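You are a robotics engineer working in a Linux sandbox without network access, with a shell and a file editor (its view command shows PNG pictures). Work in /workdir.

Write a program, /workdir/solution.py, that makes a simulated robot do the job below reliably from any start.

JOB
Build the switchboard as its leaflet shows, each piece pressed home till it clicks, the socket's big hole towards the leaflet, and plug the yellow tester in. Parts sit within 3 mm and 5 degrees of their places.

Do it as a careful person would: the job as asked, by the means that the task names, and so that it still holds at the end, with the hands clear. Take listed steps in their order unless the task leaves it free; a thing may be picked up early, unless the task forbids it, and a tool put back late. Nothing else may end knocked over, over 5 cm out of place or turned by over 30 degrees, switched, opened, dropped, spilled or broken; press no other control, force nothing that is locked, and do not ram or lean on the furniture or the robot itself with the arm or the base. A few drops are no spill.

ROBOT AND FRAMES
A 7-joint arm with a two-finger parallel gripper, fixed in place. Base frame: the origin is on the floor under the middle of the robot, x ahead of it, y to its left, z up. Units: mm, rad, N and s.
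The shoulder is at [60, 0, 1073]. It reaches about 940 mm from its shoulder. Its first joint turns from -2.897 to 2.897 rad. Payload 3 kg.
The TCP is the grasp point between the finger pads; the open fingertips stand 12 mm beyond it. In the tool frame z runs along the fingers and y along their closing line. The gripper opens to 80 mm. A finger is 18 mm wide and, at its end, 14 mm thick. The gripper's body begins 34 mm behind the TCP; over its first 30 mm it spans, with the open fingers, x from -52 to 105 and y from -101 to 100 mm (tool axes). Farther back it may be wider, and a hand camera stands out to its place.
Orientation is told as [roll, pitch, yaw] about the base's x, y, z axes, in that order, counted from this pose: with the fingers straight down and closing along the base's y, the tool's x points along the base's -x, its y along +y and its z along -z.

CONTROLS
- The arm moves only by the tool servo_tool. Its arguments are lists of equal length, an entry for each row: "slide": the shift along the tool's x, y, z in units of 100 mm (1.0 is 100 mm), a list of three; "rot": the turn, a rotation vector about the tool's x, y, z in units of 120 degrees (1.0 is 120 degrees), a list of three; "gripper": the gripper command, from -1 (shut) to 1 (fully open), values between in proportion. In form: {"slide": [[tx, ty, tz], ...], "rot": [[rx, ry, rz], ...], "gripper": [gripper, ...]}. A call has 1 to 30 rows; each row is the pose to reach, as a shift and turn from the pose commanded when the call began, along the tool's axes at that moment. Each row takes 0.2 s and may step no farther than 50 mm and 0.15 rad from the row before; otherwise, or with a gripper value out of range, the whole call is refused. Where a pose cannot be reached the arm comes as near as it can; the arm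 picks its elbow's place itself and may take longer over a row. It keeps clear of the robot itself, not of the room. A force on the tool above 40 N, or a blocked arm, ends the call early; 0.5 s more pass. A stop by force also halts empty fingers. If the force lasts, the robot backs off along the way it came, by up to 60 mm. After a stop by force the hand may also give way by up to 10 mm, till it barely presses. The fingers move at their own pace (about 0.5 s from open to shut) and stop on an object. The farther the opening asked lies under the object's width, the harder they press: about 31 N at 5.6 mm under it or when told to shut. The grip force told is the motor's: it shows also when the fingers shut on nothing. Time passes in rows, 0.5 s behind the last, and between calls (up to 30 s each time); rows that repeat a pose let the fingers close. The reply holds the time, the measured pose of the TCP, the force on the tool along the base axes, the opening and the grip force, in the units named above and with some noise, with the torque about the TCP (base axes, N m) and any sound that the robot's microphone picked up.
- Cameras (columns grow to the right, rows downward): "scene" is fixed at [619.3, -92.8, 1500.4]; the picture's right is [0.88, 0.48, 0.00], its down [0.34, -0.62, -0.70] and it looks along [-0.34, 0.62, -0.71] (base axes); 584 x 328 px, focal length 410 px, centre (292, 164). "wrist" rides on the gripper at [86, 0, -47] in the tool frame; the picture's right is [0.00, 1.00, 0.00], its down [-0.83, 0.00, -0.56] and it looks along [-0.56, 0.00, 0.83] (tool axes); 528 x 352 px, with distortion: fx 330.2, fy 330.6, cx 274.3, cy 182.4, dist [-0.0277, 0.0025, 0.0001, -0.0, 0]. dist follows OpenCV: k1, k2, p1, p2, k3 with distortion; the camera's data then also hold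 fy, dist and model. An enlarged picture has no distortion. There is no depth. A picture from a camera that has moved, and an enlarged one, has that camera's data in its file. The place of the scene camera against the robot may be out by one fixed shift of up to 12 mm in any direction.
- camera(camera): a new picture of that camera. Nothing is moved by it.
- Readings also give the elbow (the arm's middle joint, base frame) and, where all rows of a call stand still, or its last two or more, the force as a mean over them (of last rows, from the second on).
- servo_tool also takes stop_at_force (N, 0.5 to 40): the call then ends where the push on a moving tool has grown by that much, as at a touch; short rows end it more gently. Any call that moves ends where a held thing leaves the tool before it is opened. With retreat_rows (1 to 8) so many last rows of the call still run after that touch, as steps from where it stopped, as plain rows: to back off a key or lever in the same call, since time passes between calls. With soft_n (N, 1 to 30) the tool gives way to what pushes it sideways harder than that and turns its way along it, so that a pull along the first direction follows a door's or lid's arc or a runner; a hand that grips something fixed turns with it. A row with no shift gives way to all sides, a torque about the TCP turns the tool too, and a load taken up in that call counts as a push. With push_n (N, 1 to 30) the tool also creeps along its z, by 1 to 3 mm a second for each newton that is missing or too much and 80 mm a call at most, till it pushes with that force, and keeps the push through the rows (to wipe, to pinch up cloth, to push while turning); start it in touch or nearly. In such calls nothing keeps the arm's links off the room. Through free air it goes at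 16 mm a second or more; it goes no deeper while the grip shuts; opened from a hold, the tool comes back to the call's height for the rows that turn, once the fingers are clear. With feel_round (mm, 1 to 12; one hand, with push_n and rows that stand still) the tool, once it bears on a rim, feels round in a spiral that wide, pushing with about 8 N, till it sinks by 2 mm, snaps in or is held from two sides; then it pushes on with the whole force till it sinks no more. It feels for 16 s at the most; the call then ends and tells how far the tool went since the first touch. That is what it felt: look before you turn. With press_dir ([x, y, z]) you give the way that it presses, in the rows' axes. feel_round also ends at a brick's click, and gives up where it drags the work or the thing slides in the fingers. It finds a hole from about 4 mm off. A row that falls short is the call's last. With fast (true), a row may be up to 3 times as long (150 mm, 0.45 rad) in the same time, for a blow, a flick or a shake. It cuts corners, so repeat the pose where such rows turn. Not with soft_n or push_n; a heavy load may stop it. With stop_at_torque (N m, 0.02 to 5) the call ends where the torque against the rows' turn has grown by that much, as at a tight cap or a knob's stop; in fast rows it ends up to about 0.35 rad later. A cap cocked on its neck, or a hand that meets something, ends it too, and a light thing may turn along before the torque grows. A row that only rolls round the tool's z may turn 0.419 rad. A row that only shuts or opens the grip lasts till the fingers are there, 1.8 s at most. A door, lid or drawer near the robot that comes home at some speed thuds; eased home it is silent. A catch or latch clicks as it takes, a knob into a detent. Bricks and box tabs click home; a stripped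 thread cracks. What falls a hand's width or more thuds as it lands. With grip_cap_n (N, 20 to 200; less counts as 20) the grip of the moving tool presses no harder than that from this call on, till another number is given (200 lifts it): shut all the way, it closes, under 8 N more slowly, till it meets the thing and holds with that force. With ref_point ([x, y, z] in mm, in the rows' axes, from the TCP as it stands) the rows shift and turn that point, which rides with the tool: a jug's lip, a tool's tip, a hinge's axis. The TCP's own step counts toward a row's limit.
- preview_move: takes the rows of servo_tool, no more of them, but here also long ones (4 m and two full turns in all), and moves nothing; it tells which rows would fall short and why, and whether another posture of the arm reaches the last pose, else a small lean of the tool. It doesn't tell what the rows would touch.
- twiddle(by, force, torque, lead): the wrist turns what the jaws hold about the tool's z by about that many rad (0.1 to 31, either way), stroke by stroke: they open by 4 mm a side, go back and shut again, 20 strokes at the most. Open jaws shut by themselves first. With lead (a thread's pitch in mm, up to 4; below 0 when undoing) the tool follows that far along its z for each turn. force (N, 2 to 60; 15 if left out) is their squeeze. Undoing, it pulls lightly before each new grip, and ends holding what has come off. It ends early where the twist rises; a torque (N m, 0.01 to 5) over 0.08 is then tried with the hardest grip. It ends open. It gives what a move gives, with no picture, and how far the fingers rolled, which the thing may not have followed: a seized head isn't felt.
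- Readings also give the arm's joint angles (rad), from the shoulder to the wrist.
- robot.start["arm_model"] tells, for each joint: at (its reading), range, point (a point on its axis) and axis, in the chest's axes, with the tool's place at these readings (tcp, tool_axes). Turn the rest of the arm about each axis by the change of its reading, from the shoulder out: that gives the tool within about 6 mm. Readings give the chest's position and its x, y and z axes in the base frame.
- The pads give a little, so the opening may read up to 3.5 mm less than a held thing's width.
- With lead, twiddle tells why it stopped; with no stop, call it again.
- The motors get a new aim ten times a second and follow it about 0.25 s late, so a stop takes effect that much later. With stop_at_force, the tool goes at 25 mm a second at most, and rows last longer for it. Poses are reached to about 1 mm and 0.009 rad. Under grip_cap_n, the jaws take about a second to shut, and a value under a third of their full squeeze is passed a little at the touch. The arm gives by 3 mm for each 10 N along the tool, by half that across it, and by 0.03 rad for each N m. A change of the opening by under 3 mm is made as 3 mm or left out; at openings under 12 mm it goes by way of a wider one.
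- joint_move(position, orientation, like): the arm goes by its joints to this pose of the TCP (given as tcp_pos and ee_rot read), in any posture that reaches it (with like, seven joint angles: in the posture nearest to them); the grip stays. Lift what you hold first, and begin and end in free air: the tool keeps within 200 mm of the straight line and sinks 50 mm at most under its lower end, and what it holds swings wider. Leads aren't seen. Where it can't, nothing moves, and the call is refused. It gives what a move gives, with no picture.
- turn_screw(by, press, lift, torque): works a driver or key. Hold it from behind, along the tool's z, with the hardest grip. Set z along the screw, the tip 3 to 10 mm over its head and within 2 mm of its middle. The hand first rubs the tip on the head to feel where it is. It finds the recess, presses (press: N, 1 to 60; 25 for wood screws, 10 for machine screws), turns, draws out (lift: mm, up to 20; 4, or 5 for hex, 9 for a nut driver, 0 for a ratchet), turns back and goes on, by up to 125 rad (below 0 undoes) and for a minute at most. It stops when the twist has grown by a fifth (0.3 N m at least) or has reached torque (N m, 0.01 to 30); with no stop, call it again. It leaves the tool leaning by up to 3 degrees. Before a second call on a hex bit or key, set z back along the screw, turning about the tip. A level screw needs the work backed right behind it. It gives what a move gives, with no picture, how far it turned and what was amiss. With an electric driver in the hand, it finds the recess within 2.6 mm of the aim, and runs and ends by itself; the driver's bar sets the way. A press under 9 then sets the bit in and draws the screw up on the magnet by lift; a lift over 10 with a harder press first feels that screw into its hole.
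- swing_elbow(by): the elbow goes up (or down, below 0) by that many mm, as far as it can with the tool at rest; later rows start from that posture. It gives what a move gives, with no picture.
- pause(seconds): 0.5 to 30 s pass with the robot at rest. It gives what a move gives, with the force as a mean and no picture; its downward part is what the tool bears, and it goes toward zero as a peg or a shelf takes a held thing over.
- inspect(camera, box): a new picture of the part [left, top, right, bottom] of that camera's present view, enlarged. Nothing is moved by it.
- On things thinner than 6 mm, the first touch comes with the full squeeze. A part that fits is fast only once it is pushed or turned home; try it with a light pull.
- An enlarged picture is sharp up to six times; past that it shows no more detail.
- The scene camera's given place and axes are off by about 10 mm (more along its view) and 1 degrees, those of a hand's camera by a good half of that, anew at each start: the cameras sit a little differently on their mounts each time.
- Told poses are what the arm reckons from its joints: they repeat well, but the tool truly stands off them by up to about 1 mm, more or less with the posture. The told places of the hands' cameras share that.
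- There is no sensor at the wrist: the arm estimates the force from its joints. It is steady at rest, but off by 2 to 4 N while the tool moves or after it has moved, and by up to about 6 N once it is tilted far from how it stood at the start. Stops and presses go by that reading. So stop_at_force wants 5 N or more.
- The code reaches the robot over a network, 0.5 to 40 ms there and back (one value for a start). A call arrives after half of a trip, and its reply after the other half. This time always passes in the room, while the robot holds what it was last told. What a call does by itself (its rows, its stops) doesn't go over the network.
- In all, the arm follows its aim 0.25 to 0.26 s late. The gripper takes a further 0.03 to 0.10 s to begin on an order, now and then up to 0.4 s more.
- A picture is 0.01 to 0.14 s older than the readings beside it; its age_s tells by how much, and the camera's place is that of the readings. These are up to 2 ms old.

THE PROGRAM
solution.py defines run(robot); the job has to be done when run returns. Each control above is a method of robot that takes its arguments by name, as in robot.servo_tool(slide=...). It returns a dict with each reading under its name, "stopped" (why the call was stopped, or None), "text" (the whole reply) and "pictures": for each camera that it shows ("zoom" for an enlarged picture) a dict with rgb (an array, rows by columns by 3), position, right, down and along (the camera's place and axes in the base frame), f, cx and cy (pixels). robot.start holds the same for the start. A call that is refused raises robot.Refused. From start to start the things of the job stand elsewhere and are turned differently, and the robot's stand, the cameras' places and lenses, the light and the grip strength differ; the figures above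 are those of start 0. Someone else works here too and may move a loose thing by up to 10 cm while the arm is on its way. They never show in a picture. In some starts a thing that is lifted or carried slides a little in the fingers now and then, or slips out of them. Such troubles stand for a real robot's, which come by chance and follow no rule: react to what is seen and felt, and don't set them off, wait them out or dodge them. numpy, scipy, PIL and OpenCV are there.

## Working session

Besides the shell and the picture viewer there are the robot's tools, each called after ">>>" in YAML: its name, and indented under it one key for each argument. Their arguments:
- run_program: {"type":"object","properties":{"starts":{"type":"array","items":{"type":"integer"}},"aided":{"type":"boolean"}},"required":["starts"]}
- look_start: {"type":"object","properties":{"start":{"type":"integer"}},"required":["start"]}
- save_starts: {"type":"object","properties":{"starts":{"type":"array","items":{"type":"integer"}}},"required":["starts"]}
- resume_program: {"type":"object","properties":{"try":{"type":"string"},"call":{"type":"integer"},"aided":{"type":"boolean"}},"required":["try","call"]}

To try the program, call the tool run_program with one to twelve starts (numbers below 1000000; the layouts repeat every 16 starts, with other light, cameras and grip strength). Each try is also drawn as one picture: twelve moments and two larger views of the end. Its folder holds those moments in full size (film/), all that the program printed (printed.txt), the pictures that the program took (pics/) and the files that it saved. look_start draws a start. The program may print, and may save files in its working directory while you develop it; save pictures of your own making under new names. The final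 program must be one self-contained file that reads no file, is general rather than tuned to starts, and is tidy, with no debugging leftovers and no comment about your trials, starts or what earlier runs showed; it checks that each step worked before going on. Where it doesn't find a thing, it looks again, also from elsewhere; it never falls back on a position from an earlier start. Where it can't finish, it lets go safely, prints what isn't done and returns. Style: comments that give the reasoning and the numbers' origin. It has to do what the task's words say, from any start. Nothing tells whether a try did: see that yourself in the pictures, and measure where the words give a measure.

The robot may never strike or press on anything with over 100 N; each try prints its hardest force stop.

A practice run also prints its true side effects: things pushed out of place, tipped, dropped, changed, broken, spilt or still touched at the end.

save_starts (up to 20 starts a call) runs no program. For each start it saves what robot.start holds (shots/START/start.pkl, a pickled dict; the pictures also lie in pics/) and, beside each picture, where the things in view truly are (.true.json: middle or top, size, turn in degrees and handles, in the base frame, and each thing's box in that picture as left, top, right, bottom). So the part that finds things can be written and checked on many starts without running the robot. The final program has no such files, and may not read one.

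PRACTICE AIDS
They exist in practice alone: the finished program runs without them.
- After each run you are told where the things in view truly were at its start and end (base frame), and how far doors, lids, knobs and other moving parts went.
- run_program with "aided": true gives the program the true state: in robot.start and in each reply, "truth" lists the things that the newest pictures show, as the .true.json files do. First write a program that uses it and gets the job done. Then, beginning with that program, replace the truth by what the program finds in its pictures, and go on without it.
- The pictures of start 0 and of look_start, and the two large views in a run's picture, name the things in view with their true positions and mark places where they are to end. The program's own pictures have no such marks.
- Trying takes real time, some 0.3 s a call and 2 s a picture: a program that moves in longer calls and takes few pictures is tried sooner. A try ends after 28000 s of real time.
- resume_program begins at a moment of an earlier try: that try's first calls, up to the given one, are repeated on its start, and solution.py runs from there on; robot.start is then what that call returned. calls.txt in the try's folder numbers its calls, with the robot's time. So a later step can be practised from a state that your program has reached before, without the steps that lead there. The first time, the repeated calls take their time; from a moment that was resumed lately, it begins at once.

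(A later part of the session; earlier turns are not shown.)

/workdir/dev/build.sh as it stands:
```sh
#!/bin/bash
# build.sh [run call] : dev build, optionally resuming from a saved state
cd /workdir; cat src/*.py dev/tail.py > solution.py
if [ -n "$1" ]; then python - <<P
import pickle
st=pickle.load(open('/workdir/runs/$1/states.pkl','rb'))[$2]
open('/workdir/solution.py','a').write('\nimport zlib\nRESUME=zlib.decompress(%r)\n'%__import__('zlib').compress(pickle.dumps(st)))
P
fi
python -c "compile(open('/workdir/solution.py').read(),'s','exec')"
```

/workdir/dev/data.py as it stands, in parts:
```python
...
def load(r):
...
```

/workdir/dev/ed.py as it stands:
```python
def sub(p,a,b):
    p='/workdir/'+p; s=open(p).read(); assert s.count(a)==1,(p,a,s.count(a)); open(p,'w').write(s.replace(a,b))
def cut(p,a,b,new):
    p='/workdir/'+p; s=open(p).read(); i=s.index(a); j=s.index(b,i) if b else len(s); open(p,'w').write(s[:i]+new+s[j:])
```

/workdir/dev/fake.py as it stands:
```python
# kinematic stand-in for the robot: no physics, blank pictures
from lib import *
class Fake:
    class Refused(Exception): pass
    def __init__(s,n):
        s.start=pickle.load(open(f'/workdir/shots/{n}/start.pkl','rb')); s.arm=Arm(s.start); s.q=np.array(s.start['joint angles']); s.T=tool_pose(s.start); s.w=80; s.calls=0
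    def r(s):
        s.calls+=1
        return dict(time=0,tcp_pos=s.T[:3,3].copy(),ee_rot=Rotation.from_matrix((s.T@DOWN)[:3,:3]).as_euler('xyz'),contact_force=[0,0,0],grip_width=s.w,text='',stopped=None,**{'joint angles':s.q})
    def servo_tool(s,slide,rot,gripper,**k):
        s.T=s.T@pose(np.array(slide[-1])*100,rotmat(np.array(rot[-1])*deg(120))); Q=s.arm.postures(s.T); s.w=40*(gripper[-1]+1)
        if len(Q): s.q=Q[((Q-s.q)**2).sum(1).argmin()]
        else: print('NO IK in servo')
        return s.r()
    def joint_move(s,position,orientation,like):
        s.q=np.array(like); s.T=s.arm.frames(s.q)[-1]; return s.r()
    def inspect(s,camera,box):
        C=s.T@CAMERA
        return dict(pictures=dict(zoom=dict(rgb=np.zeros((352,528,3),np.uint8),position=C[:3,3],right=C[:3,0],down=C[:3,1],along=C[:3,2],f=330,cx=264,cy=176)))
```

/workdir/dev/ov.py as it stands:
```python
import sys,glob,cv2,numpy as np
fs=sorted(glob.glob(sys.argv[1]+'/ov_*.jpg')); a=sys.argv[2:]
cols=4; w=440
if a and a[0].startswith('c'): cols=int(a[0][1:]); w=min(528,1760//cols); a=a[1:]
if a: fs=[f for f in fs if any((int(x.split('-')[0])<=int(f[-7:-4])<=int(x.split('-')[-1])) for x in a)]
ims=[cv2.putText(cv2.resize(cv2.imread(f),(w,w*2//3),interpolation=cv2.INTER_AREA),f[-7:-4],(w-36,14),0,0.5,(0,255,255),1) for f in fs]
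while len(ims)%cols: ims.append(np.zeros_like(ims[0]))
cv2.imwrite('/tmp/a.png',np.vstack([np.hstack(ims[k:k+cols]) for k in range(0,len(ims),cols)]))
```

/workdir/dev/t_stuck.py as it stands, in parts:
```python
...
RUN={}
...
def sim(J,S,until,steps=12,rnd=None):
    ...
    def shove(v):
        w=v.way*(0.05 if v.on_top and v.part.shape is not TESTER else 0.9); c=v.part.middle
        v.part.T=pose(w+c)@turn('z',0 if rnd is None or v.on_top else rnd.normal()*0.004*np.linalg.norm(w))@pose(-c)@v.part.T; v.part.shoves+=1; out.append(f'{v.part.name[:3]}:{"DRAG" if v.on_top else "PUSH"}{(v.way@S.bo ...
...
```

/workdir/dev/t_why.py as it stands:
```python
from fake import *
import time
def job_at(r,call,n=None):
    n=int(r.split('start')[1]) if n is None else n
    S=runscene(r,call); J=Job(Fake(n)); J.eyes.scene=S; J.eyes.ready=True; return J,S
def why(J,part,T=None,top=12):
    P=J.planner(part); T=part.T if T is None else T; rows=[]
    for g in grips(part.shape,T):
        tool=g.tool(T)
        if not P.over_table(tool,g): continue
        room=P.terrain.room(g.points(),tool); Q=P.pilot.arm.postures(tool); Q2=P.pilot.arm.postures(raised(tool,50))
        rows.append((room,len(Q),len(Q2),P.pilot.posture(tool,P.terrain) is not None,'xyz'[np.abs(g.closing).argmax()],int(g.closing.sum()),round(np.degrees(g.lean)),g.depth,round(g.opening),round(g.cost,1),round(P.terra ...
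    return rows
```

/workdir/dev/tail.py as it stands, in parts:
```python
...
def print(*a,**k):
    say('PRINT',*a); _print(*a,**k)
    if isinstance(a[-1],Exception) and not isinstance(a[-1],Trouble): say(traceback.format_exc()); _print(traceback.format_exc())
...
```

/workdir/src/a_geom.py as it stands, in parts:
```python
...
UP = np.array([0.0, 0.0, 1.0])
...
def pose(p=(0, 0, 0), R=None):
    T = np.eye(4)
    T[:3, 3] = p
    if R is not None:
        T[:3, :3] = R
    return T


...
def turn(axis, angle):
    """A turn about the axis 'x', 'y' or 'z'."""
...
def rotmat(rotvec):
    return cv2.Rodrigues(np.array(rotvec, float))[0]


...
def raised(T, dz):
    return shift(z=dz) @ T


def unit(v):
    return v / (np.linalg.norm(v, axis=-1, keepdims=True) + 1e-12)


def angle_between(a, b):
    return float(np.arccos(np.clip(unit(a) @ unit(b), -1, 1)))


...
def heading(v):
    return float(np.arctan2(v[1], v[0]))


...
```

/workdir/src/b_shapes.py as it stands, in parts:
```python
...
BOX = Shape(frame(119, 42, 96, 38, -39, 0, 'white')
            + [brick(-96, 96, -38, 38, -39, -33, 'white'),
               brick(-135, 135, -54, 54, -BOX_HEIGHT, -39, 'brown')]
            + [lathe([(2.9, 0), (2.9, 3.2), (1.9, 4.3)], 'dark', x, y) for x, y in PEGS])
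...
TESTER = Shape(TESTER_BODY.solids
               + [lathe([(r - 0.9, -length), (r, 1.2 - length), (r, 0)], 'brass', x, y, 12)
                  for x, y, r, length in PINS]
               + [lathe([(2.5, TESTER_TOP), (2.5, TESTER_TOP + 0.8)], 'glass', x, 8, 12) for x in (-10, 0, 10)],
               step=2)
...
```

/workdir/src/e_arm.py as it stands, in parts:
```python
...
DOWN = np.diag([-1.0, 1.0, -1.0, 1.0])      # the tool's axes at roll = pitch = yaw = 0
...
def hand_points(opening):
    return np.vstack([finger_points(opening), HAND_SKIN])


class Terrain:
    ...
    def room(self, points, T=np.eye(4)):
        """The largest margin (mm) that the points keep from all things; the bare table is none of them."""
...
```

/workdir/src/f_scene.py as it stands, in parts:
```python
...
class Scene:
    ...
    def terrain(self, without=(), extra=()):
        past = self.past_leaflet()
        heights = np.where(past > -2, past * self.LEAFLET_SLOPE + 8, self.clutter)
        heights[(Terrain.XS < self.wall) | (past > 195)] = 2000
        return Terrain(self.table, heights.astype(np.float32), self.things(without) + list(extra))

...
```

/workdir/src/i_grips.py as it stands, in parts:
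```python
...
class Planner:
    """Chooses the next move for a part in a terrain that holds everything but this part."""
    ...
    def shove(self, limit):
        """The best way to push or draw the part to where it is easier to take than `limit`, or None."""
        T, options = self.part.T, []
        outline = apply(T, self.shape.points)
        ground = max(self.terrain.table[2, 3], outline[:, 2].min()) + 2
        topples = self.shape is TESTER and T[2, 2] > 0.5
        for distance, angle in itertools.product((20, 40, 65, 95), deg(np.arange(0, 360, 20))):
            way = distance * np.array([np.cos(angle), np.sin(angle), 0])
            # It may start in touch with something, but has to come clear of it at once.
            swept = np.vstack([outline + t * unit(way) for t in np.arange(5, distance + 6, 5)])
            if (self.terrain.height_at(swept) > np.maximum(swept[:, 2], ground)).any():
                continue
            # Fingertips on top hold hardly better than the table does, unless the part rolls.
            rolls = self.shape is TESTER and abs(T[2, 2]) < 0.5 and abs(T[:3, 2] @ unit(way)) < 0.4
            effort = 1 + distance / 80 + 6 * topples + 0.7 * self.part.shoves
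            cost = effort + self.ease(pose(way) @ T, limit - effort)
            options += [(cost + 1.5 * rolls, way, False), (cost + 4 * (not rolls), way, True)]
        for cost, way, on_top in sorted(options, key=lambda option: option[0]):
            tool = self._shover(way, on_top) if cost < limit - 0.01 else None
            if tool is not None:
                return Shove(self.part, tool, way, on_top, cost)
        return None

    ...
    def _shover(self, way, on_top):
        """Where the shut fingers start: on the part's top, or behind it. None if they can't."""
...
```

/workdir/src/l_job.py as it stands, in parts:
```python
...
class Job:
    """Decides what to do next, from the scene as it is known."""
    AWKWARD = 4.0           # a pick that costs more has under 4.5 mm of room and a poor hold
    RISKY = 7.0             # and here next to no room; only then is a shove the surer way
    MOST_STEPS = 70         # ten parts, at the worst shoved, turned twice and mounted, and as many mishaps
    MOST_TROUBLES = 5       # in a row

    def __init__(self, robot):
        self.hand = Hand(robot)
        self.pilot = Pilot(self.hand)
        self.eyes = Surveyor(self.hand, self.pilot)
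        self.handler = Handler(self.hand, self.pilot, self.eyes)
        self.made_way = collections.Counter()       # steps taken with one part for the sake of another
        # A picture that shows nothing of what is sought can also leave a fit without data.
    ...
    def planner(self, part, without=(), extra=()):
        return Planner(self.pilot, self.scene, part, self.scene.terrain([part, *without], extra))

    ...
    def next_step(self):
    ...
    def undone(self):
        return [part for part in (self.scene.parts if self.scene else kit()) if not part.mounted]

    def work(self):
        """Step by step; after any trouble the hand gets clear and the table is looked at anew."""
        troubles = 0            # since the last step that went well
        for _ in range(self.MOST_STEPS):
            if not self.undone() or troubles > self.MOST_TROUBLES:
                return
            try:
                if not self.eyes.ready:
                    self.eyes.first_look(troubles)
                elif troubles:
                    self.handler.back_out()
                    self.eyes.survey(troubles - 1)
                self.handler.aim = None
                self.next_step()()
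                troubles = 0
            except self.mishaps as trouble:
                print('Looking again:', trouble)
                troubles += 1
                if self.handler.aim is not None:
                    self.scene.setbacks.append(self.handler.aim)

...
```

```bash
cd /workdir; dev/e <<'P'
from ed import *
sub('src/i_grips.py','(cost + 4 * (not rolls), way, True)','(cost + 3 * (not rolls), way, True)')
sub('dev/t_stuck.py',"(0.05 if v.on_top and v.part.shape is not TESTER else 0.9)","(0.05 if v.on_top and v.part.shape is not TESTER and rnd.random()<0.5 else 0.9)")
P
cd dev; cat > t_pert.py <<'P'
from t_stuck import *
for seed in (range(*map(int,sys.argv[2:])) if sys.argv[1]=='r' else map(int,sys.argv[1:])):
    t=time.time(); rnd=np.random.default_rng(seed); lay=seed%16; r=RUN[lay]
    st=pickle.load(open(f'/workdir/runs/{r}/states.pkl','rb')); J,S=job_at(r,min(st),lay)
    if seed>=16:
        S.leaflet+=rnd.normal()*1.5; S.wall+=rnd.normal()*1.5; J.hand.arm.shoulder=J.hand.arm.shoulder+rnd.normal(size=3)*1.0
        for p in S.parts:
            c=p.middle; p.T=pose(c+rnd.normal(size=3)*(.8,.8,.6),rotmat(rnd.normal(size=3)*(.015,.015,.025)*min(1,35/p.shape.radius)))@pose(-c)@p.T
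    print(seed,f'lay{lay}',sim(J,S,lambda:not J.undone(),40,rnd),round(time.time()-t),flush=True)
P
export OMP_NUM_THREADS=1 OPENBLAS_NUM_THREADS=1; (timeout 570 python t_pert.py r 0 200 2 > /tmp/s0.txt 2>&1 &) ; timeout 570 python t_pert.py r 1 200 2 > /tmp/s1.txt 2>&1; sort -n /tmp/s0.txt /tmp/s1.txt | sed -E 's/[a-z]{3}:[UL]-?[0-9]+\/[1-5] //g' | cut -c1-220
```

```text
0 lay0 cov:M7/5 tes:Lz-26/4 tes:Lz-7/3 tes:M50/5  16
1 lay1 tes:Lz7/8 pil:Lz7/5 cov:M7/5 tes:M50/5  26
2 lay2 tes:Lz7/5 bel:L7/7 cov:M-7/5 tes:Lz-26/4 tes:Lz-7/3 tes:M46/6  26
3 lay3 cir:L30/6 cov:M7/5 tes:M40/5  21
4 lay4 sec:U-14/7 bel:Lz-14/6 cov:M0/5  19
5 lay5 bel:Lz-26/10 tes:L-20/6 soc:U14/6 cov:M7/5 tes:Lz-26/3 tes:M50/5  25
6 lay6 bel:PUSH[ -0. -40.] cir:Lz0/5 cov:M0/5  26
7 lay7 soc:PUSH[  7. -19.] fir:Lz14/7 cir:Lz0/5 soc:M-7/5 cov:M0/5 tes:Lz0/4 tes:M50/5  23
8 lay8 gri:M-14/5 fir:U-20/6 pil:Lz0/4 pow:Lz-14/7 cov:M7/5 tes:Lz-7/4 tes:M46/5  14
9 lay9 fir:Lz0/6 pil:Lz0/4 cov:M-7/5 tes:Lz-7/4 tes:M50/5  11
10 lay10 bel:Lz30/10 soc:PUSH[-17. -10.] cov:M7/5  29
11 lay11 fir:L40/6 sec:U-7/7 cov:M-7/6 tes:Lz0/2 tes:M50/5  13
12 lay12 fir:U-14/6 pow:Lz-26/10 cov:M7/5  10
13 lay13 bel:Lz0/6 cov:M0/5  14
14 lay14 fir:Lz14/6 bel:PUSH[-94.  17.] bel:Lz0/6 cov:M0/5 tes:M50/5  16
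15 lay15 fir:PUSH[19. -5.] fir:U-20/8 pil:Lz-20/6 cov:M0/5 tes:Lz-7/3 tes:M50/5  24
16 lay0 cov:M7/5 tes:Lz-26/4 tes:Lz-7/3 tes:M50/5  16
17 lay1 bel:L20/6 tes:PUSH[ 56. -32.] pil:Lz7/5 cov:M7/5 tes:Lz-14/3 tes:Lz7/3 tes:M46/5  32
18 lay2 bel:L7/7 tes:Lz-7/8 fir:U40/6 cov:M-7/5 tes:Lz-26/3 tes:Lz-7/2 tes:M50/5  32
19 lay3 cir:L30/7 cov:M7/5 tes:M40/5  14
20 lay4 bel:Lz-20/6 cov:M0/5  20
21 lay5 bel:Lz-20/9 tes:L-20/6 cov:M7/5 tes:Lz-26/3 tes:M50/5  21
22 lay6 bel:PUSH[ -0. -40.] cov:M0/5  28
23 lay7 fir:Lz14/7 cir:Lz-7/5 soc:U-7/9 cov:M0/5 tes:Lz0/4 tes:M50/5  14
24 lay8 gri:M-14/5 fir:U-14/6 sec:U-26/6 pil:Lz0/4 pow:Lz-14/7 cov:M7/5 tes:Lz-7/4 tes:M46/5  12
25 lay9 fir:Lz0/6 pil:Lz0/4 cov:M-7/5 tes:Lz-7/4 tes:M50/5  9
26 lay10 bel:Lz30/9 soc:U20/6 cov:M7/5 tes:M46/5  19
27 lay11 fir:L40/6 cov:M-7/6 tes:Lz0/2 tes:M50/5  18
28 lay12 pow:PUSH[ 35. -20.] cov:M7/5  20
29 lay13 bel:L14/7 cov:M0/5  12
30 lay14 fir:Lz20/7 bel:PUSH[-17.  10.] bel:Lz7/6 cov:M0/5 tes:M50/5  14
31 lay15 fir:PUSH[19. -5.] fir:U-20/7 pil:Lz-14/6 pow:U-14/6 cov:M7/5 tes:Lz-7/3 tes:M50/5  21
32 lay0 cov:M7/5 tes:Lz-26/4 tes:Lz-7/3 tes:M50/5  14
33 lay1 pil:PUSH[  0. -65.] cov:M-7/5 tes:Lz-20/4 tes:Lz7/4 tes:M50/5  16
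34 lay2 bel:L7/8 cov:M7/5 tes:Lz7/6 tes:Lz0/3 tes:Lz7/2 tes:M50/5  22
35 lay3 cir:L20/6 bel:U-26/6 cov:M7/5 tes:M40/6  10
36 lay4 bel:Lz0/6 bel:U-30/6 cov:M0/5  20
37 lay5 bel:Lz-26/10 tes:L-20/6 cov:M7/5 tes:Lz-26/3 tes:M50/5  20
38 lay6 sec:PUSH[-26. -31.] cir:Lz0/5 cov:M-7/5  21
39 lay7 fir:Lz14/7 cir:Lz0/5 soc:U0/8 cov:M0/6 tes:Lz0/4 tes:M50/5  12
40 lay8 gri:M-14/5 fir:U-14/6 pil:Lz0/4 pow:Lz-7/7 cov:M-7/5 tes:Lz-7/4 tes:M46/5  11
41 lay9 fir:Lz0/6 cov:M-7/5 tes:Lz-7/4 tes:M50/5  8
42 lay10 bel:Lz30/10 soc:U20/6 cov:M7/5 tes:M50/5  15
43 lay11 fir:L-26/6 sec:U-7/6 cov:M-7/6 tes:Lz0/2 tes:M50/5  12
44 lay12 pow:U-26/7 fir:U-14/6 cov:M7/5  9
45 lay13 bel:Lz0/6 cov:M0/5  12
46 lay14 fir:Lz0/7 fir:U-14/7 bel:Lz14/8 pow:U46/8 cov:M7/5 tes:M50/5  15
47 lay15 fir:PUSH[40.  4.] fir:U-20/8 pil:Lz-20/6 cov:M-7/5 tes:Lz-7/3 tes:M50/5  25
48 lay0 cov:M7/5 tes:Lz-26/3 tes:Lz-7/2 tes:M46/6  14
49 lay1 tes:PUSH[ 56. -32.] pil:Lz7/5 cov:M7/5 tes:Lz-14/3 tes:Lz7/3 tes:M46/5  28
50 lay2 tes:Lz7/6 bel:L7/8 cov:M-7/5 tes:Lz-26/4 tes:Lz-7/3 tes:M46/6  25
51 lay3 cir:L30/6 cov:M7/5  18
52 lay4 bel:Lz-20/6 bel:U-14/6 cov:M0/5  18
53 lay5 bel:Lz-20/9 tes:L-20/7 cov:M7/5 tes:Lz-26/3 tes:M50/5  22
54 lay6 bel:PUSH[ -0. -40.] cir:Lz0/5 cov:M0/5  23
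55 lay7 fir:Lz14/7 cir:Lz0/5 soc:U-7/8 cov:M0/5 tes:Lz-7/4 tes:M50/5  13
56 lay8 fir:U-14/6 pil:Lz0/4 pow:Lz20/7 cov:M7/5 tes:Lz0/4 tes:M46/5  12
57 lay9 fir:Lz0/6 pil:Lz0/4 cov:M-7/5 tes:Lz-7/4 tes:M50/5  9
59 lay11 fir:L40/6 cov:M0/5 tes:Lz0/2 tes:M50/5  17
61 lay13 cov:M0/5  10
63 lay15 fir:PUSH[40.  4.] fir:PUSH[ 16. -11.] fir:U-20/7 pil:Lz-20/6 cov:M0/5 tes:Lz-7/3 tes:M50/5  36
```

```bash
cd /workdir; dev/e <<'P'
from ed import *
sub('src/l_job.py','''        troubles = 0            # since the last step that went well
''','''        troubles, upset = 0, False      # how many since a part was last moved as planned, and if just now
''')
sub('src/l_job.py','''                elif troubles:
''','''                elif upset:
''')
sub('src/l_job.py','''                self.next_step()()
                troubles = 0
''','''                self.next_step()()
                troubles, upset = troubles if self.handler.aim is None else 0, False
''')
sub('src/l_job.py','''                troubles += 1
''','''                troubles, upset = troubles + 1, True
''')
sub('src/l_job.py','''    MOST_TROUBLES = 5       # in a row''','''    MOST_TROUBLES = 6       # in a row''')
sub('dev/t_pert.py','''    print(seed''','''    if seed>=160:
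        J.hand.arm.shoulder=J.hand.arm.shoulder-4*unit((S.board[:3,3]-J.hand.arm.shoulder)*[1,1,0]); S.leaflet-=3; S.wall+=3
        t0=S.terrain; S.terrain=lambda without=(),extra=(): t0(without,list(extra)+[(BOX,raised(S.board,3))])
    print(seed''')
P
cd dev; export OMP_NUM_THREADS=1 OPENBLAS_NUM_THREADS=1; (timeout 570 python t_pert.py r 160 208 2 > /tmp/s0.txt 2>&1 &) ; timeout 570 python t_pert.py r 161 208 2 > /tmp/s1.txt 2>&1; sort -n /tmp/s0.txt /tmp/s1.txt | sed -E 's/[a-z]{3}:[ULM]z?-?[0-9]+\/[1-5] //g' | cut -c1-220
```

```text
160 lay0 fir:U14/6  16
161 lay1 bel:L20/6 tes:PUSH[ 56. -32.] pil:U-14/7  29
162 lay2 tes:Lz7/6 bel:L0/8 tes:M46/6  23
163 lay3 cir:L30/8 fir:U-14/6 bel:L7/6 tes:L-20/6  14
164 lay4 fir:L0/6 sec:U-14/7 bel:U-14/6  17
165 lay5 bel:Lz-26/13 tes:L-20/6 soc:U14/6  26
166 lay6 bel:PUSH[ -0. -40.] cir:Lz0/6  25
167 lay7 fir:Lz14/7 soc:U0/8 cov:M-7/6  12
168 lay8 gri:M-14/8 pow:Lz-7/7  12
169 lay9 fir:Lz0/6  8
170 lay10 bel:PUSH[17. 10.] bel:Lz30/9 soc:PUSH[-17. -10.]  46
171 lay11 fir:L40/6 cov:M0/6  19
172 lay12 pow:PUSH[ 35. -20.]  23
173 lay13  10
174 lay14 fir:Lz14/7 bel:PUSH[-17.  10.] bel:Lz7/7 pow:L14/6  14
175 lay15 fir:DRAG[ 39. -10.] fir:DRAG[ 39. -10.] fir:U-26/7 pil:Lz-20/6  39
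176 lay0  15
177 lay1 bel:L14/6 tes:PUSH[ 42. -50.]  30
178 lay2 tes:Lz7/6 bel:L0/8 tes:M46/6  23
179 lay3 bel:L7/7 cir:L30/8 tes:M40/7  12
180 lay4 bel:Lz0/6 bel:U-14/6  17
181 lay5 bel:Lz-26/13 tes:L-20/7  36
182 lay6 sec:PUSH[-14. -38.] cir:Lz0/6  25
183 lay7 fir:Lz14/8 soc:U0/8  16
184 lay8 gri:M-14/8 fir:U-20/6 pow:Lz-14/7  11
185 lay9 fir:Lz-7/6  9
186 lay10 bel:Lz30/10 soc:PUSH[-17. -10.]  24
187 lay11 cov:M-7/6  15
188 lay12 pow:PUSH[64. 11.] fir:U-14/6  19
189 lay13 bel:L-7/7  9
190 lay14 fir:Lz0/6 bel:PUSH[-17.  10.] bel:Lz7/6 pow:L-7/6  14
191 lay15 fir:DRAG[ 39. -10.] fir:U-20/7 pil:Lz-26/6 tes:M46/6  21
192 lay0  13
193 lay1 bel:L20/6  11
194 lay2 tes:Lz7/6 bel:L0/8 tes:M46/6  21
195 lay3 cir:L30/7 tes:M40/6  18
196 lay4 fir:L14/6 bel:Lz0/6 bel:U-14/6  18
197 lay5 bel:Lz-26/13 tes:L-20/7  34
198 lay6 bel:PUSH[ -0. -40.]  18
199 lay7 fir:Lz14/7 soc:U-7/8  13
200 lay8 fir:U-14/6 pow:Lz-14/7  11
201 lay9 fir:Lz0/6  8
202 lay10 bel:Lz30/10 soc:U20/6  12
203 lay11 sec:U-7/7 cov:M-7/6  10
205 lay13  8
207 lay15 fir:PUSH[65.  6.] fir:PUSH[-14. -14.] fir:L14/7 pil:Lz-20/6 pow:U-14/6 tes:M46/6  29
```

```bash
cd /workdir/dev; ./e <<'P'
from t_why import *
J,S=job_at('030_start79',60); p=S.parts[1]; sh=J.hand.arm.shoulder.copy()
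def att(leans,sides):
    def f(self, ahead):
        outwards = heading(self.part.middle - self.pilot.arm.shoulder)
        L = [(0, 0), *itertools.product((10, 20), range(0, 360, 45)), *itertools.product(leans, sides)]
        return sorted(((3 * lean + 0.5 * (yaw % 90 > 0), turn('z', outwards + side) @ turn('y', -lean)
                        @ turn('z', heading(ahead) + deg(yaw) - outwards - side) @ DOWN)
                       for lean, side in deg(L) for yaw in range(0, 360, 15)), key=lambda option: option[0])
    return f
for name,f in (('now',Planner._attitudes),('more',att((27,34,41,48),range(-60,61,15)))):
  Planner._attitudes=f
  for back,up in ((0,0),(4,0),(0,3),(4,3),(8,3),(12,3),(20,0)):
    J.hand.arm.shoulder=sh-back*unit((S.board[:3,3]-sh)*[1,1,0])
    P=J.planner(p,extra=[(BOX,raised(S.board,up))]); out=[]
    for a in (-60,-40,-20,0,20,40):
        way=S.board[:3,:3]@np.array([np.cos(deg(a)),np.sin(deg(a)),0])*20; t=P._shover(way,False)
        out.append(f'{a}:'+('-' if t is None else f'{np.degrees(angle_between(t[:3,2],-UP)):.0f}/{P.terrain.room(hand_points(0),t)}'))
    print(name,back,up,*out,flush=True)
P
```

```text
now 0 0 -60:- -40:- -20:34/7.5 0:34/4.5 20:27/4.5 40:-
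now 4 0 -60:- -40:- -20:34/7.5 0:34/4.5 20:27/4.5 40:-
now 0 3 -60:- -40:- -20:- 0:34/4.5 20:27/3.0 40:-
now 4 3 -60:- -40:- -20:- 0:34/4.5 20:27/3.0 40:-
now 8 3 -60:- -40:- -20:- 0:- 20:- 40:-
now 12 3 -60:- -40:- -20:- 0:- 20:- 40:-
now 20 0 -60:- -40:- -20:- 0:- 20:- 40:-
more 0 0 -60:- -40:- -20:34/7.5 0:34/4.5 20:27/4.5 40:-
more 4 0 -60:- -40:- -20:34/7.5 0:34/4.5 20:27/4.5 40:-
more 0 3 -60:- -40:- -20:- 0:34/4.5 20:27/3.0 40:-
more 4 3 -60:- -40:- -20:- 0:34/4.5 20:27/3.0 40:-
more 8 3 -60:- -40:- -20:- 0:- 20:- 40:-
more 12 3 -60:- -40:- -20:- 0:- 20:- 40:-
more 20 0 -60:- -40:- -20:- 0:- 20:- 40:-
```

```bash
cd /workdir; dev/e <<'P'
from ed import *
sub('src/i_grips.py','''(cost + 3 * (not rolls), way, True)]''','''(cost + 3 * (not rolls) + 2 * self.part.shoves, way, True)]''')
P
grep -n -B8 -A6 "self.part.shoves, way, True" src/i_grips.py; dev/build.sh
```

```text
303-            # It may start in touch with something, but has to come clear of it at once.
304-            swept = np.vstack([outline + t * unit(way) for t in np.arange(5, distance + 6, 5)])
305-            if (self.terrain.height_at(swept) > np.maximum(swept[:, 2], ground)).any():
306-                continue
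307-            # Fingertips on top hold hardly better than the table does, unless the part rolls.
308-            rolls = self.shape is TESTER and abs(T[2, 2]) < 0.5 and abs(T[:3, 2] @ unit(way)) < 0.4
309-            effort = 1 + distance / 80 + 6 * topples + 0.7 * self.part.shoves
310-            cost = effort + self.ease(pose(way) @ T, limit - effort)
311:            options += [(cost + 1.5 * rolls, way, False), (cost + 3 * (not rolls) + 2 * self.part.shoves, way, True)]
312-        for cost, way, on_top in sorted(options, key=lambda option: option[0]):
313-            tool = self._shover(way, on_top) if cost < limit - 0.01 else None
314-            if tool is not None:
315-                return Shove(self.part, tool, way, on_top, cost)
316-        return None
317-
```

>>> run_program:
  starts: [79,81,86,87,94,95]

```text
start 79: the program ran to its end; ended at 1129 s after 769 calls; force stops 0; side effects: none; picture: runs/032_start79/film.png
truly, at the start (base frame, mm): module grid middle [237.0, 722.0, 737.0], turned 54.0 degrees; light switch middle [291.0, 509.0, 731.0], turned -140.0 degrees; light switch middle [424.0, 764.0, 731.0], turned 114.0 degrees; bell button middle [243.0, 576.0, 731.0], turned 122.0 degrees; circuit breaker middle [127.0, 582.0, 731.0], turned 29.0 degrees; pilot lamp module middle [328.0, 574.0, 731.0], turned -29.0 degrees; power switch middle [398.0, 471.0, 731.0], turned -39.0 degrees; three-pin module middle [499.0, 674.0, 735.0], turned -28.0 degrees; cover plate middle [587.0, 424.0, 729.0], turned -137.0 degrees; socket tester middle [366.0, 375.0, 741.0], turned 11.0 degrees
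truly, at the end (base frame, mm): module grid middle [407.0, 612.0, 773.0], turned -45.0 degrees; light switch middle [367.0, 652.0, 772.0], turned 135.0 degrees; light switch middle [350.0, 668.0, 772.0], turned 135.0 degrees; bell button middle [382.0, 636.0, 772.0], turned 135.0 degrees; circuit breaker middle [398.0, 619.0, 772.0], turned 135.0 degrees; pilot lamp module middle [415.0, 604.0, 771.0], turned 135.0 degrees; power switch middle [431.0, 588.0, 773.0], turned 135.0 degrees; three-pin module middle [455.0, 563.0, 770.0], turned -45.0 degrees; cover plate middle [407.0, 612.0, 777.0], turned -45.0 degrees; socket tester middle [455.0, 563.0, 789.0], turned -45.0 degrees; pin block middle [552.0, 629.0, 731.0], turned -45.0 degrees; switchboard leaflet middle [602.0, 800.0, 853.0], turned -45.0 degrees; plate rest middle [563.0, 456.0, 723.0], turned -45.0 degrees; plate rest middle [237.0, 722.0, 727.0], turned -36.0 degrees; diaphragm middle [707.0, 375.0, 728.0], turned -45.0 degrees; plunger guide middle [757.0, 424.0, 746.0], turned -45.0 degrees
Looking again: the fingers missed the second light switch
The switchboard is built.

start 81: the program ran to its end; ended at 1106 s after 755 calls; force stops 0; side effects: none; picture: runs/032_start81/film.png
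truly, at the start (base frame, mm): module grid middle [673.0, 321.0, 737.0], turned 4.0 degrees; light switch middle [468.0, 31.0, 731.0], turned 10.0 degrees; light switch middle [500.0, 274.0, 731.0], turned -126.0 degrees; bell button middle [589.0, 170.0, 731.0], turned 141.0 degrees; circuit breaker middle [422.0, 88.0, 731.0], turned -88.0 degrees; pilot lamp module middle [574.0, 63.0, 731.0], turned 83.0 degrees; power switch middle [497.0, 113.0, 731.0], turned 140.0 degrees; three-pin module middle [750.0, 106.0, 735.0], turned -168.0 degrees; cover plate middle [637.0, -170.0, 729.0], turned -178.0 degrees; socket tester middle [586.0, 17.0, 741.0], turned 155.0 degrees; plate rest middle [670.0, -125.0, 723.0], turned -90.0 degrees; pin block middle [785.0, 5.0, 731.0], turned -90.0 degrees; plate rest middle [673.0, 321.0, 727.0], turned -86.0 degrees
truly, at the end (base frame, mm): module grid middle [670.0, 95.0, 773.0], turned -90.0 degrees; light switch middle [670.0, 175.0, 772.0], turned -90.0 degrees; light switch middle [670.0, 152.0, 772.0], turned -90.0 degrees; bell button middle [670.0, 129.0, 771.0], turned 90.0 degrees; circuit breaker middle [670.0, 106.0, 771.0], turned -90.0 degrees; pilot lamp module middle [670.0, 84.0, 771.0], turned -90.0 degrees; power switch middle [670.0, 61.0, 773.0], turned -90.0 degrees; three-pin module middle [670.0, 27.0, 770.0], turned -90.0 degrees; cover plate middle [670.0, 95.0, 777.0], turned -90.0 degrees; socket tester middle [670.0, 27.0, 789.0], turned -90.0 degrees; pin block middle [785.0, 5.0, 731.0], turned -90.0 degrees; switchboard leaflet middle [935.0, 104.0, 853.0], turned -90.0 degrees; plate rest middle [670.0, -123.0, 723.0], turned -90.0 degrees; plate rest middle [673.0, 321.0, 727.0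], turned -86.0 degrees; plunger guide middle [785.0, -285.0, 746.0], turned -90.0 degrees; diaphragm middle [715.0, -285.0, 728.0], turned -90.0 degrees
The switchboard is built.

start 86: the program ran to its end; ended at 898 s after 623 calls; force stops 0; side effects: none; picture: runs/032_start86/film.png
truly, at the start (base frame, mm): module grid middle [737.0, 363.0, 737.0], turned 9.0 degrees; light switch middle [612.0, 43.0, 731.0], turned -43.0 degrees; light switch middle [840.0, 251.0, 737.0], turned -75.0 degrees; bell button middle [842.0, 208.0, 737.0], turned -87.0 degrees; pilot lamp module middle [606.0, 154.0, 731.0], turned -24.0 degrees; power switch middle [490.0, 120.0, 731.0], turned 135.0 degrees; three-pin module middle [554.0, 245.0, 735.0], turned 0.0 degrees; cover plate middle [659.0, -91.0, 731.0], turned -18.0 degrees; socket tester middle [801.0, 137.0, 747.0], turned -82.0 degrees; valve body middle [661.0, -270.0, 740.0], turned -90.0 degrees; plunger middle [605.0, -390.0, 739.0], turned -90.0 degrees; plunger middle [605.0, -430.0, 739.0], turned -90.0 degrees; plate rest middle [709.0, -109.0, 723.0], turned -102.0 degrees; red terminal cap middle [605.0, -475.0, 738.0], turned -90.0 degrees; small parts board middle [605.0, -475.0, 727.0], turned -90.0 degrees
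truly, at the end (base frame, mm): module grid middle [720.0, 145.0, 773.0], turned -90.0 degrees; light switch middle [720.0, 225.0, 772.0], turned -90.0 degrees; light switch middle [720.0, 202.0, 772.0], turned -90.0 degrees; bell button middle [720.0, 179.0, 771.0], turned -90.0 degrees; circuit breaker middle [720.0, 156.0, 772.0], turned -90.0 degrees; pilot lamp module middle [720.0, 134.0, 771.0], turned -90.0 degrees; power switch middle [720.0, 111.0, 772.0], turned -90.0 degrees; three-pin module middle [720.0, 77.0, 770.0], turned -90.0 degrees; cover plate middle [720.0, 145.0, 777.0], turned -90.0 degrees; socket tester middle [720.0, 77.0, 789.0], turned -90.0 degrees; pin block middle [801.0, 137.0, 731.0], turned -82.0 degrees; switchboard leaflet middle [984.0, 84.0, 853.0], turned -91.0 degrees; plate rest middle [737.0, 363.0, 727.0], turned -81.0 degrees; plate rest middle [709.0, -109.0, 723.0], turned -102.0 degrees
The switchboard is built.

start 87: the program ran to its end; ended at 925 s after 670 calls; force stops 0; side effects: none; picture: runs/032_start87/film.png
truly, at the start (base frame, mm): module grid middle [694.0, 500.0, 737.0], turned 1.0 degrees; light switch middle [746.0, 365.0, 731.0], turned 0.0 degrees; light switch middle [801.0, 347.0, 731.0], turned 116.0 degrees; bell button middle [524.0, 319.0, 731.0], turned -126.0 degrees; circuit breaker middle [563.0, 385.0, 731.0], turned -99.0 degrees; pilot lamp module middle [582.0, 247.0, 731.0], turned 10.0 degrees; power switch middle [468.0, 249.0, 731.0], turned 81.0 degrees; three-pin module middle [798.0, 270.0, 735.0], turned -91.0 degrees; cover plate middle [629.0, 38.0, 732.0], turned 175.0 degrees; socket tester middle [565.0, 141.0, 741.0], turned 49.0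 degrees; plate rest middle [681.0, 37.0, 723.0], turned -93.0 degrees; valve body middle [611.0, -120.0, 740.0], turned -90.0 degrees
truly, at the end (base frame, mm): module grid middle [670.0, 295.0, 773.0], turned -90.0 degrees; light switch middle [670.0, 352.0, 773.0], turned 90.0 degrees; light switch middle [670.0, 375.0, 772.0], turned -90.0 degrees; bell button middle [670.0, 329.0, 772.0], turned -91.0 degrees; circuit breaker middle [670.0, 306.0, 771.0], turned -90.0 degrees; pilot lamp module middle [670.0, 284.0, 771.0], turned 90.0 degrees; power switch middle [670.0, 261.0, 773.0], turned 90.0 degrees; three-pin module middle [670.0, 227.0, 770.0], turned -90.0 degrees; cover plate middle [670.0, 295.0, 777.0], turned 90.0 degrees; socket tester middle [670.0, 227.0, 789.0], turned -90.0 degrees; pin block middle [785.0, 205.0, 731.0], turned -90.0 degrees; switchboard leaflet middle [941.0, 290.0, 853.0], turned -90.0 degrees; plate rest middle [694.0, 500.0, 727.0], turned -89.0 degrees; plate rest middle [681.0, 37.0, 723.0], turned -93.0 degrees
The switchboard is built.

start 94: the program ran to its end; ended at 897 s after 649 calls; force stops 0; side effects: none; picture: runs/032_start94/film.png
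truly, at the start (base frame, mm): module grid middle [593.0, 418.0, 737.0], turned 4.0 degrees; light switch middle [587.0, 129.0, 731.0], turned 116.0 degrees; light switch middle [759.0, 378.0, 737.0], turned -90.0 degrees; bell button middle [752.0, 241.0, 731.0], turned -67.0 degrees; circuit breaker middle [443.0, 175.0, 731.0], turned 161.0 degrees; pilot lamp module middle [567.0, 241.0, 731.0], turned 31.0 degrees; power switch middle [816.0, 240.0, 731.0], turned -7.0 degrees; three-pin module middle [781.0, 172.0, 735.0], turned 176.0 degrees; cover plate middle [662.0, -56.0, 729.0], turned 2.0 degrees; socket tester middle [503.0, 92.0, 741.0], turned -19.0 degrees; plate rest middle [670.0, -25.0, 723.0], turned -90.0 degrees; pin block middle [785.0, 105.0, 731.0], turned -90.0 degrees; valve body middle [611.0, -220.0, 740.0], turned -90.0 degrees; diaphragm middle [715.0, -185.0, 728.0], turned -90.0 degrees; plate rest middle [593.0, 418.0, 727.0], turned -86.0 degrees
truly, at the end (base frame, mm): module grid middle [670.0, 195.0, 773.0], turned -90.0 degrees; light switch middle [670.0, 275.0, 772.0], turned -90.0 degrees; light switch middle [670.0, 252.0, 772.0], turned -90.0 degrees; bell button middle [671.0, 229.0, 771.0], turned -90.0 degrees; circuit breaker middle [671.0, 206.0, 771.0], turned -90.0 degrees; pilot lamp module middle [671.0, 183.0, 771.0], turned -90.0 degrees; power switch middle [670.0, 161.0, 772.0], turned 90.0 degrees; three-pin module middle [670.0, 126.0, 770.0], turned -90.0 degrees; cover plate middle [670.0, 195.0, 777.0], turned 90.0 degrees; socket tester middle [670.0, 126.0, 789.0], turned -90.0 degrees; pin block middle [785.0, 105.0, 731.0], turned -90.0 degrees; switchboard leaflet middle [941.0, 190.0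, 853.0], turned -90.0 degrees; plate rest middle [670.0, -26.0, 723.0], turned -90.0 degrees; plate rest middle [593.0, 418.0, 727.0], turned -86.0 degrees; plunger guide middle [785.0, -185.0, 746.0], turned -90.0 degrees
The switchboard is built.

start 95: the program ran to its end; ended at 983 s after 702 calls; force stops 0; side effects: none; picture: runs/032_start95/film.png
truly, at the start (base frame, mm): module grid middle [237.0, 722.0, 737.0], turned 54.0 degrees; light switch middle [291.0, 509.0, 731.0], turned -140.0 degrees; light switch middle [424.0, 764.0, 731.0], turned 114.0 degrees; bell button middle [243.0, 576.0, 731.0], turned 122.0 degrees; circuit breaker middle [127.0, 582.0, 731.0], turned 29.0 degrees; pilot lamp module middle [328.0, 574.0, 731.0], turned -29.0 degrees; power switch middle [398.0, 471.0, 731.0], turned -39.0 degrees; three-pin module middle [499.0, 674.0, 735.0], turned -28.0 degrees; cover plate middle [587.0, 425.0, 729.0], turned -137.0 degrees; socket tester middle [366.0, 375.0, 741.0], turned 11.0 degrees; plate rest middle [562.0, 456.0, 723.0], turned -45.0 degrees
truly, at the end (base frame, mm): module grid middle [406.0, 612.0, 773.0], turned -45.0 degrees; light switch middle [350.0, 668.0, 772.0], turned -45.0 degrees; light switch middle [366.0, 652.0, 772.0], turned 135.0 degrees; bell button middle [382.0, 636.0, 771.0], turned 135.0 degrees; circuit breaker middle [399.0, 620.0, 771.0], turned 135.0 degrees; pilot lamp module middle [415.0, 604.0, 771.0], turned 135.0 degrees; power switch middle [431.0, 588.0, 772.0], turned 135.0 degrees; three-pin module middle [455.0, 563.0, 770.0], turned -45.0 degrees; cover plate middle [406.0, 612.0, 777.0], turned -45.0 degrees; socket tester middle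 [455.0, 563.0, 789.0], turned -45.0 degrees; pin block middle [551.0, 629.0, 731.0], turned -45.0 degrees; switchboard leaflet middle [601.0, 800.0, 853.0], turned -45.0 degrees; plate rest middle [561.0, 457.0, 723.0], turned -45.0 degrees; plate rest middle [237.0, 722.0, 727.0], turned -36.0 degrees; diaphragm middle [707.0, 375.0, 728.0], turned -45.0 degrees; plunger guide middle [757.0, 424.0, 746.0], turned -45.0 degrees
The switchboard is built.
```

```bash
cd /workdir; for r in runs/032_start*; do echo "== $r"; grep -E -A4 "SHOVE|PRINT Look" $r/verbose.txt | grep -v -e "--- state" | cut -c1-150; tail -1 $r/verbose.txt; done
```

```text
== runs/032_start79
71 p17 SHOVE first light switch [-96. 120.  10.] tilt 87 behind [19. -5. -0.]
87 p20  examine first light switch [-85. 117.  11.] tilt 82 9.0mm 4.5d
87 p20 PICK socket [ 22. 110.  15.] tilt 1 x w45 l14 d16 o52
90 p21  confirm 0.7mm 1.5d sup 0.90 share 0.72 
--
215 p29 PRINT Looking again: the fingers missed the second light switch
215 p29 BACKOUT
248 p38  examine tester [ 139. -197.   21.] tilt 89 1.3mm 1.2d
248 p38 MAP missing []
769 p80 peak MB 531 cpu 169
== runs/032_start81
382 p33 SHOVE tester [ 78. -83.  22.] tilt 90 behind [ 56. -32.   0.]
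401 p36  examine tester [ 135. -105.   21.] tilt 90 11.0mm 14.0d
401 p36 PICK pilot lamp [ 32. -95.  11.] tilt 85 z w34 l7 d13 o48
408 p37  confirm 1.0mm 1.7d sup 0.79 share 0.71 
755 p63 peak MB 533 cpu 134
== runs/032_start86
160 p24 SHOVE bell button [-63. 123.  16.] tilt 0 behind [-14. -38.   0.]
176 p27  examine bell button [-70.  88.  16.] tilt 0 6.2mm 2.7d
176 p27 PICK second light switch [-107.  120.   16.] tilt 1 x w22 l14 d16 o36
180 p28  confirm 0.5mm 1.6d sup 0.76 share 0.62 
623 p56 peak MB 535 cpu 129
== runs/032_start87
670 p57 peak MB 535 cpu 99
== runs/032_start94
649 p61 peak MB 535 cpu 109
== runs/032_start95
702 p63 peak MB 535 cpu 113
```

```bash
cd /workdir; sed -n 1,62p runs/032_start79/verbose.txt | cut -c1-150; echo; sed -n 1,24p runs/032_start95/verbose.txt | cut -c1-150; python dev/ov.py runs/032_start79 c4 17 20 23 29 38-42
```

```text
33 p8  feel short [-0.  -0.3  7.3] STOP
49 p11  examine tester [ 139. -197.   21.] tilt 90 1.7mm 5.2d
61 p14  examine second light switch [  -9. -154.   10.] tilt 86 0.3mm 2.4d
61 p14 MAP missing []
61 p14 --- state
71 p17  examine first light switch [-96. 120.  10.] tilt 87 0.7mm 1.6d
71 p17 --- state
71 p17 SHOVE first light switch [-96. 120.  10.] tilt 87 behind [19. -5. -0.]
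87 p20  examine first light switch [-85. 117.  11.] tilt 82 9.0mm 4.5d
87 p20 --- state
87 p20 PICK socket [ 22. 110.  15.] tilt 1 x w45 l14 d16 o52
90 p21  confirm 0.7mm 1.5d sup 0.90 share 0.72 
97 p21  w 44.1
97 p21 LAY [ -75. -245.    0.]
103 p22  inhand [0.1 0.  0.1] [-0.1  0.1  0. ] sup 0.89
107 p22  feel short [ 0.4 -0.   2.3] STOP
109 p22 --- state
109 p22 PICK first light switch [-85. 117.  11.] tilt 82 y w45 l-26 d6.5 o59
116 p23  confirm 1.1mm 3.5d sup 0.72 share 0.39 
123 p23  w 43.8
123 p23 LAY [  43. -242.    2.]
128 p24  inhand [0.3 0.  0.3] [-0.2  0.1 -0. ] sup 0.76
132 p24  feel short [-0.3 -0.5  2.7] STOP
134 p24 --- state
134 p24 PICK grid [-198.  -42.   17.] tilt 0 x w48 l0 d5 o52
140 p25  confirm 1.3mm 0.2d sup 0.90 share 0.81 
147 p25  w 47.0
147 p25 MOUNT
156 p26  inhand [ 0.  -0.   0.3] [ 0.  -0.6 -0.2] sup 0.75 [0.1 0.  0.4] 0.72
161 p26  HEARD  snap
162 p26  press ['soft_n'] [-0.4  0.1 -1.2] z 13.9 clicks 1
164 p26 --- state
164 p26 PICK first light switch [  43. -242.   18.] tilt 0 y w45 l0 d13 o59
168 p27  confirm 0.8mm 0.5d sup 0.61 share 0.73 
175 p27  w 44.4
175 p27 MOUNT
182 p28  inhand [-0.3  0.   0. ] [ 0.1 -0.3  0. ] sup 0.85 [0.4 0.2 0.1] 0.79
186 p28  feel short [-0.   0.6 15. ] STOP
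187 p28  STOPPED stopped in row 8: it sank and bears again, or is held from two sides; the commanded pose is now the measured one
188 p28  press ['feel_round'] [ 0.  -0.4 -7. ] z 20.5 clicks 1
190 p28  press ['soft_n'] [-0.1  0.3 -2.6] z 17.9 clicks 1
192 p28 PRESS first light switch
198 p28  feel short [0.2 0.  5.5] STOP
199 p28  HEARD  snap
200 p28  press [] [ 0.4  1.1 -4.9] z 26.5 clicks 2
201 p28 --- state
201 p28 PICK second light switch [  -9. -154.   10.] tilt 86 y w45 l40 d10 o59
207 p29  confirm 2.0mm 1.3d sup 0.73 share 0.84 
215 p29  w 59.2
215 p29 PRINT Looking again: the fingers missed the second light switch
215 p29 BACKOUT
248 p38  examine tester [ 139. -197.   21.] tilt 89 1.3mm 1.2d
248 p38 MAP missing []
248 p38 --- state
248 p38 PICK second light switch [  -3. -252.   11.] tilt 86 y w45 l-26 d19 o52
255 p39  confirm 0.7mm 0.9d sup 0.83 share -0.21 
262 p39  w 44.4
262 p39 LAY [  14. -212.    2.]
268 p40  inhand [ 0.5 -0.   0.2] [ 0.  -0.1 -0.1] sup 0.64
272 p40  feel short [0.3 0.6 1.2] STOP
274 p40 --- state
274 p40 PICK second light switch [  14. -211.   18.] tilt 0 y w45 l0 d10 o59

34 p8  feel short [ 0.3 -0.4  6.7] STOP
50 p11  examine tester [ 139. -197.   22.] tilt 90 0.5mm 2.9d
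61 p14  examine circuit breaker [-176. -219.   10.] tilt 84 2.1mm 179.2d
61 p14 MAP missing []
61 p14 --- state
73 p17  examine second light switch [-96. 120.  12.] tilt 86 1.9mm 2.5d
73 p17 --- state
73 p17 PICK socket [ 22. 109.  15.] tilt 1 x w45 l14 d13 o52
76 p18  confirm 0.9mm 1.2d sup 0.89 share 0.75 
83 p18  w 44.3
83 p18 LAY [ -75. -245.   -0.]
89 p19  inhand [-0.2  0.   0.1] [0.  0.1 0. ] sup 0.92
93 p19  feel short [0.5 0.1 1.4] STOP
95 p19 --- state
95 p19 PICK second light switch [-96. 120.  12.] tilt 86 y w45 l-30 d6.5 o59
102 p20  confirm 1.8mm 0.5d sup 0.75 share 0.59 
109 p20  w 43.9
109 p20 LAY [  43. -242.    2.]
114 p21  inhand [-0. -0.  0.] [-0.   1.1 -0.1] sup 0.80
120 p21 --- state
120 p21 PICK grid [-199.  -42.   16.] tilt 0 x w48 l0 d5 o52
126 p22  confirm 0.8mm 0.2d sup 0.84 share 0.82 
133 p22  w 46.9
133 p22 MOUNT
```

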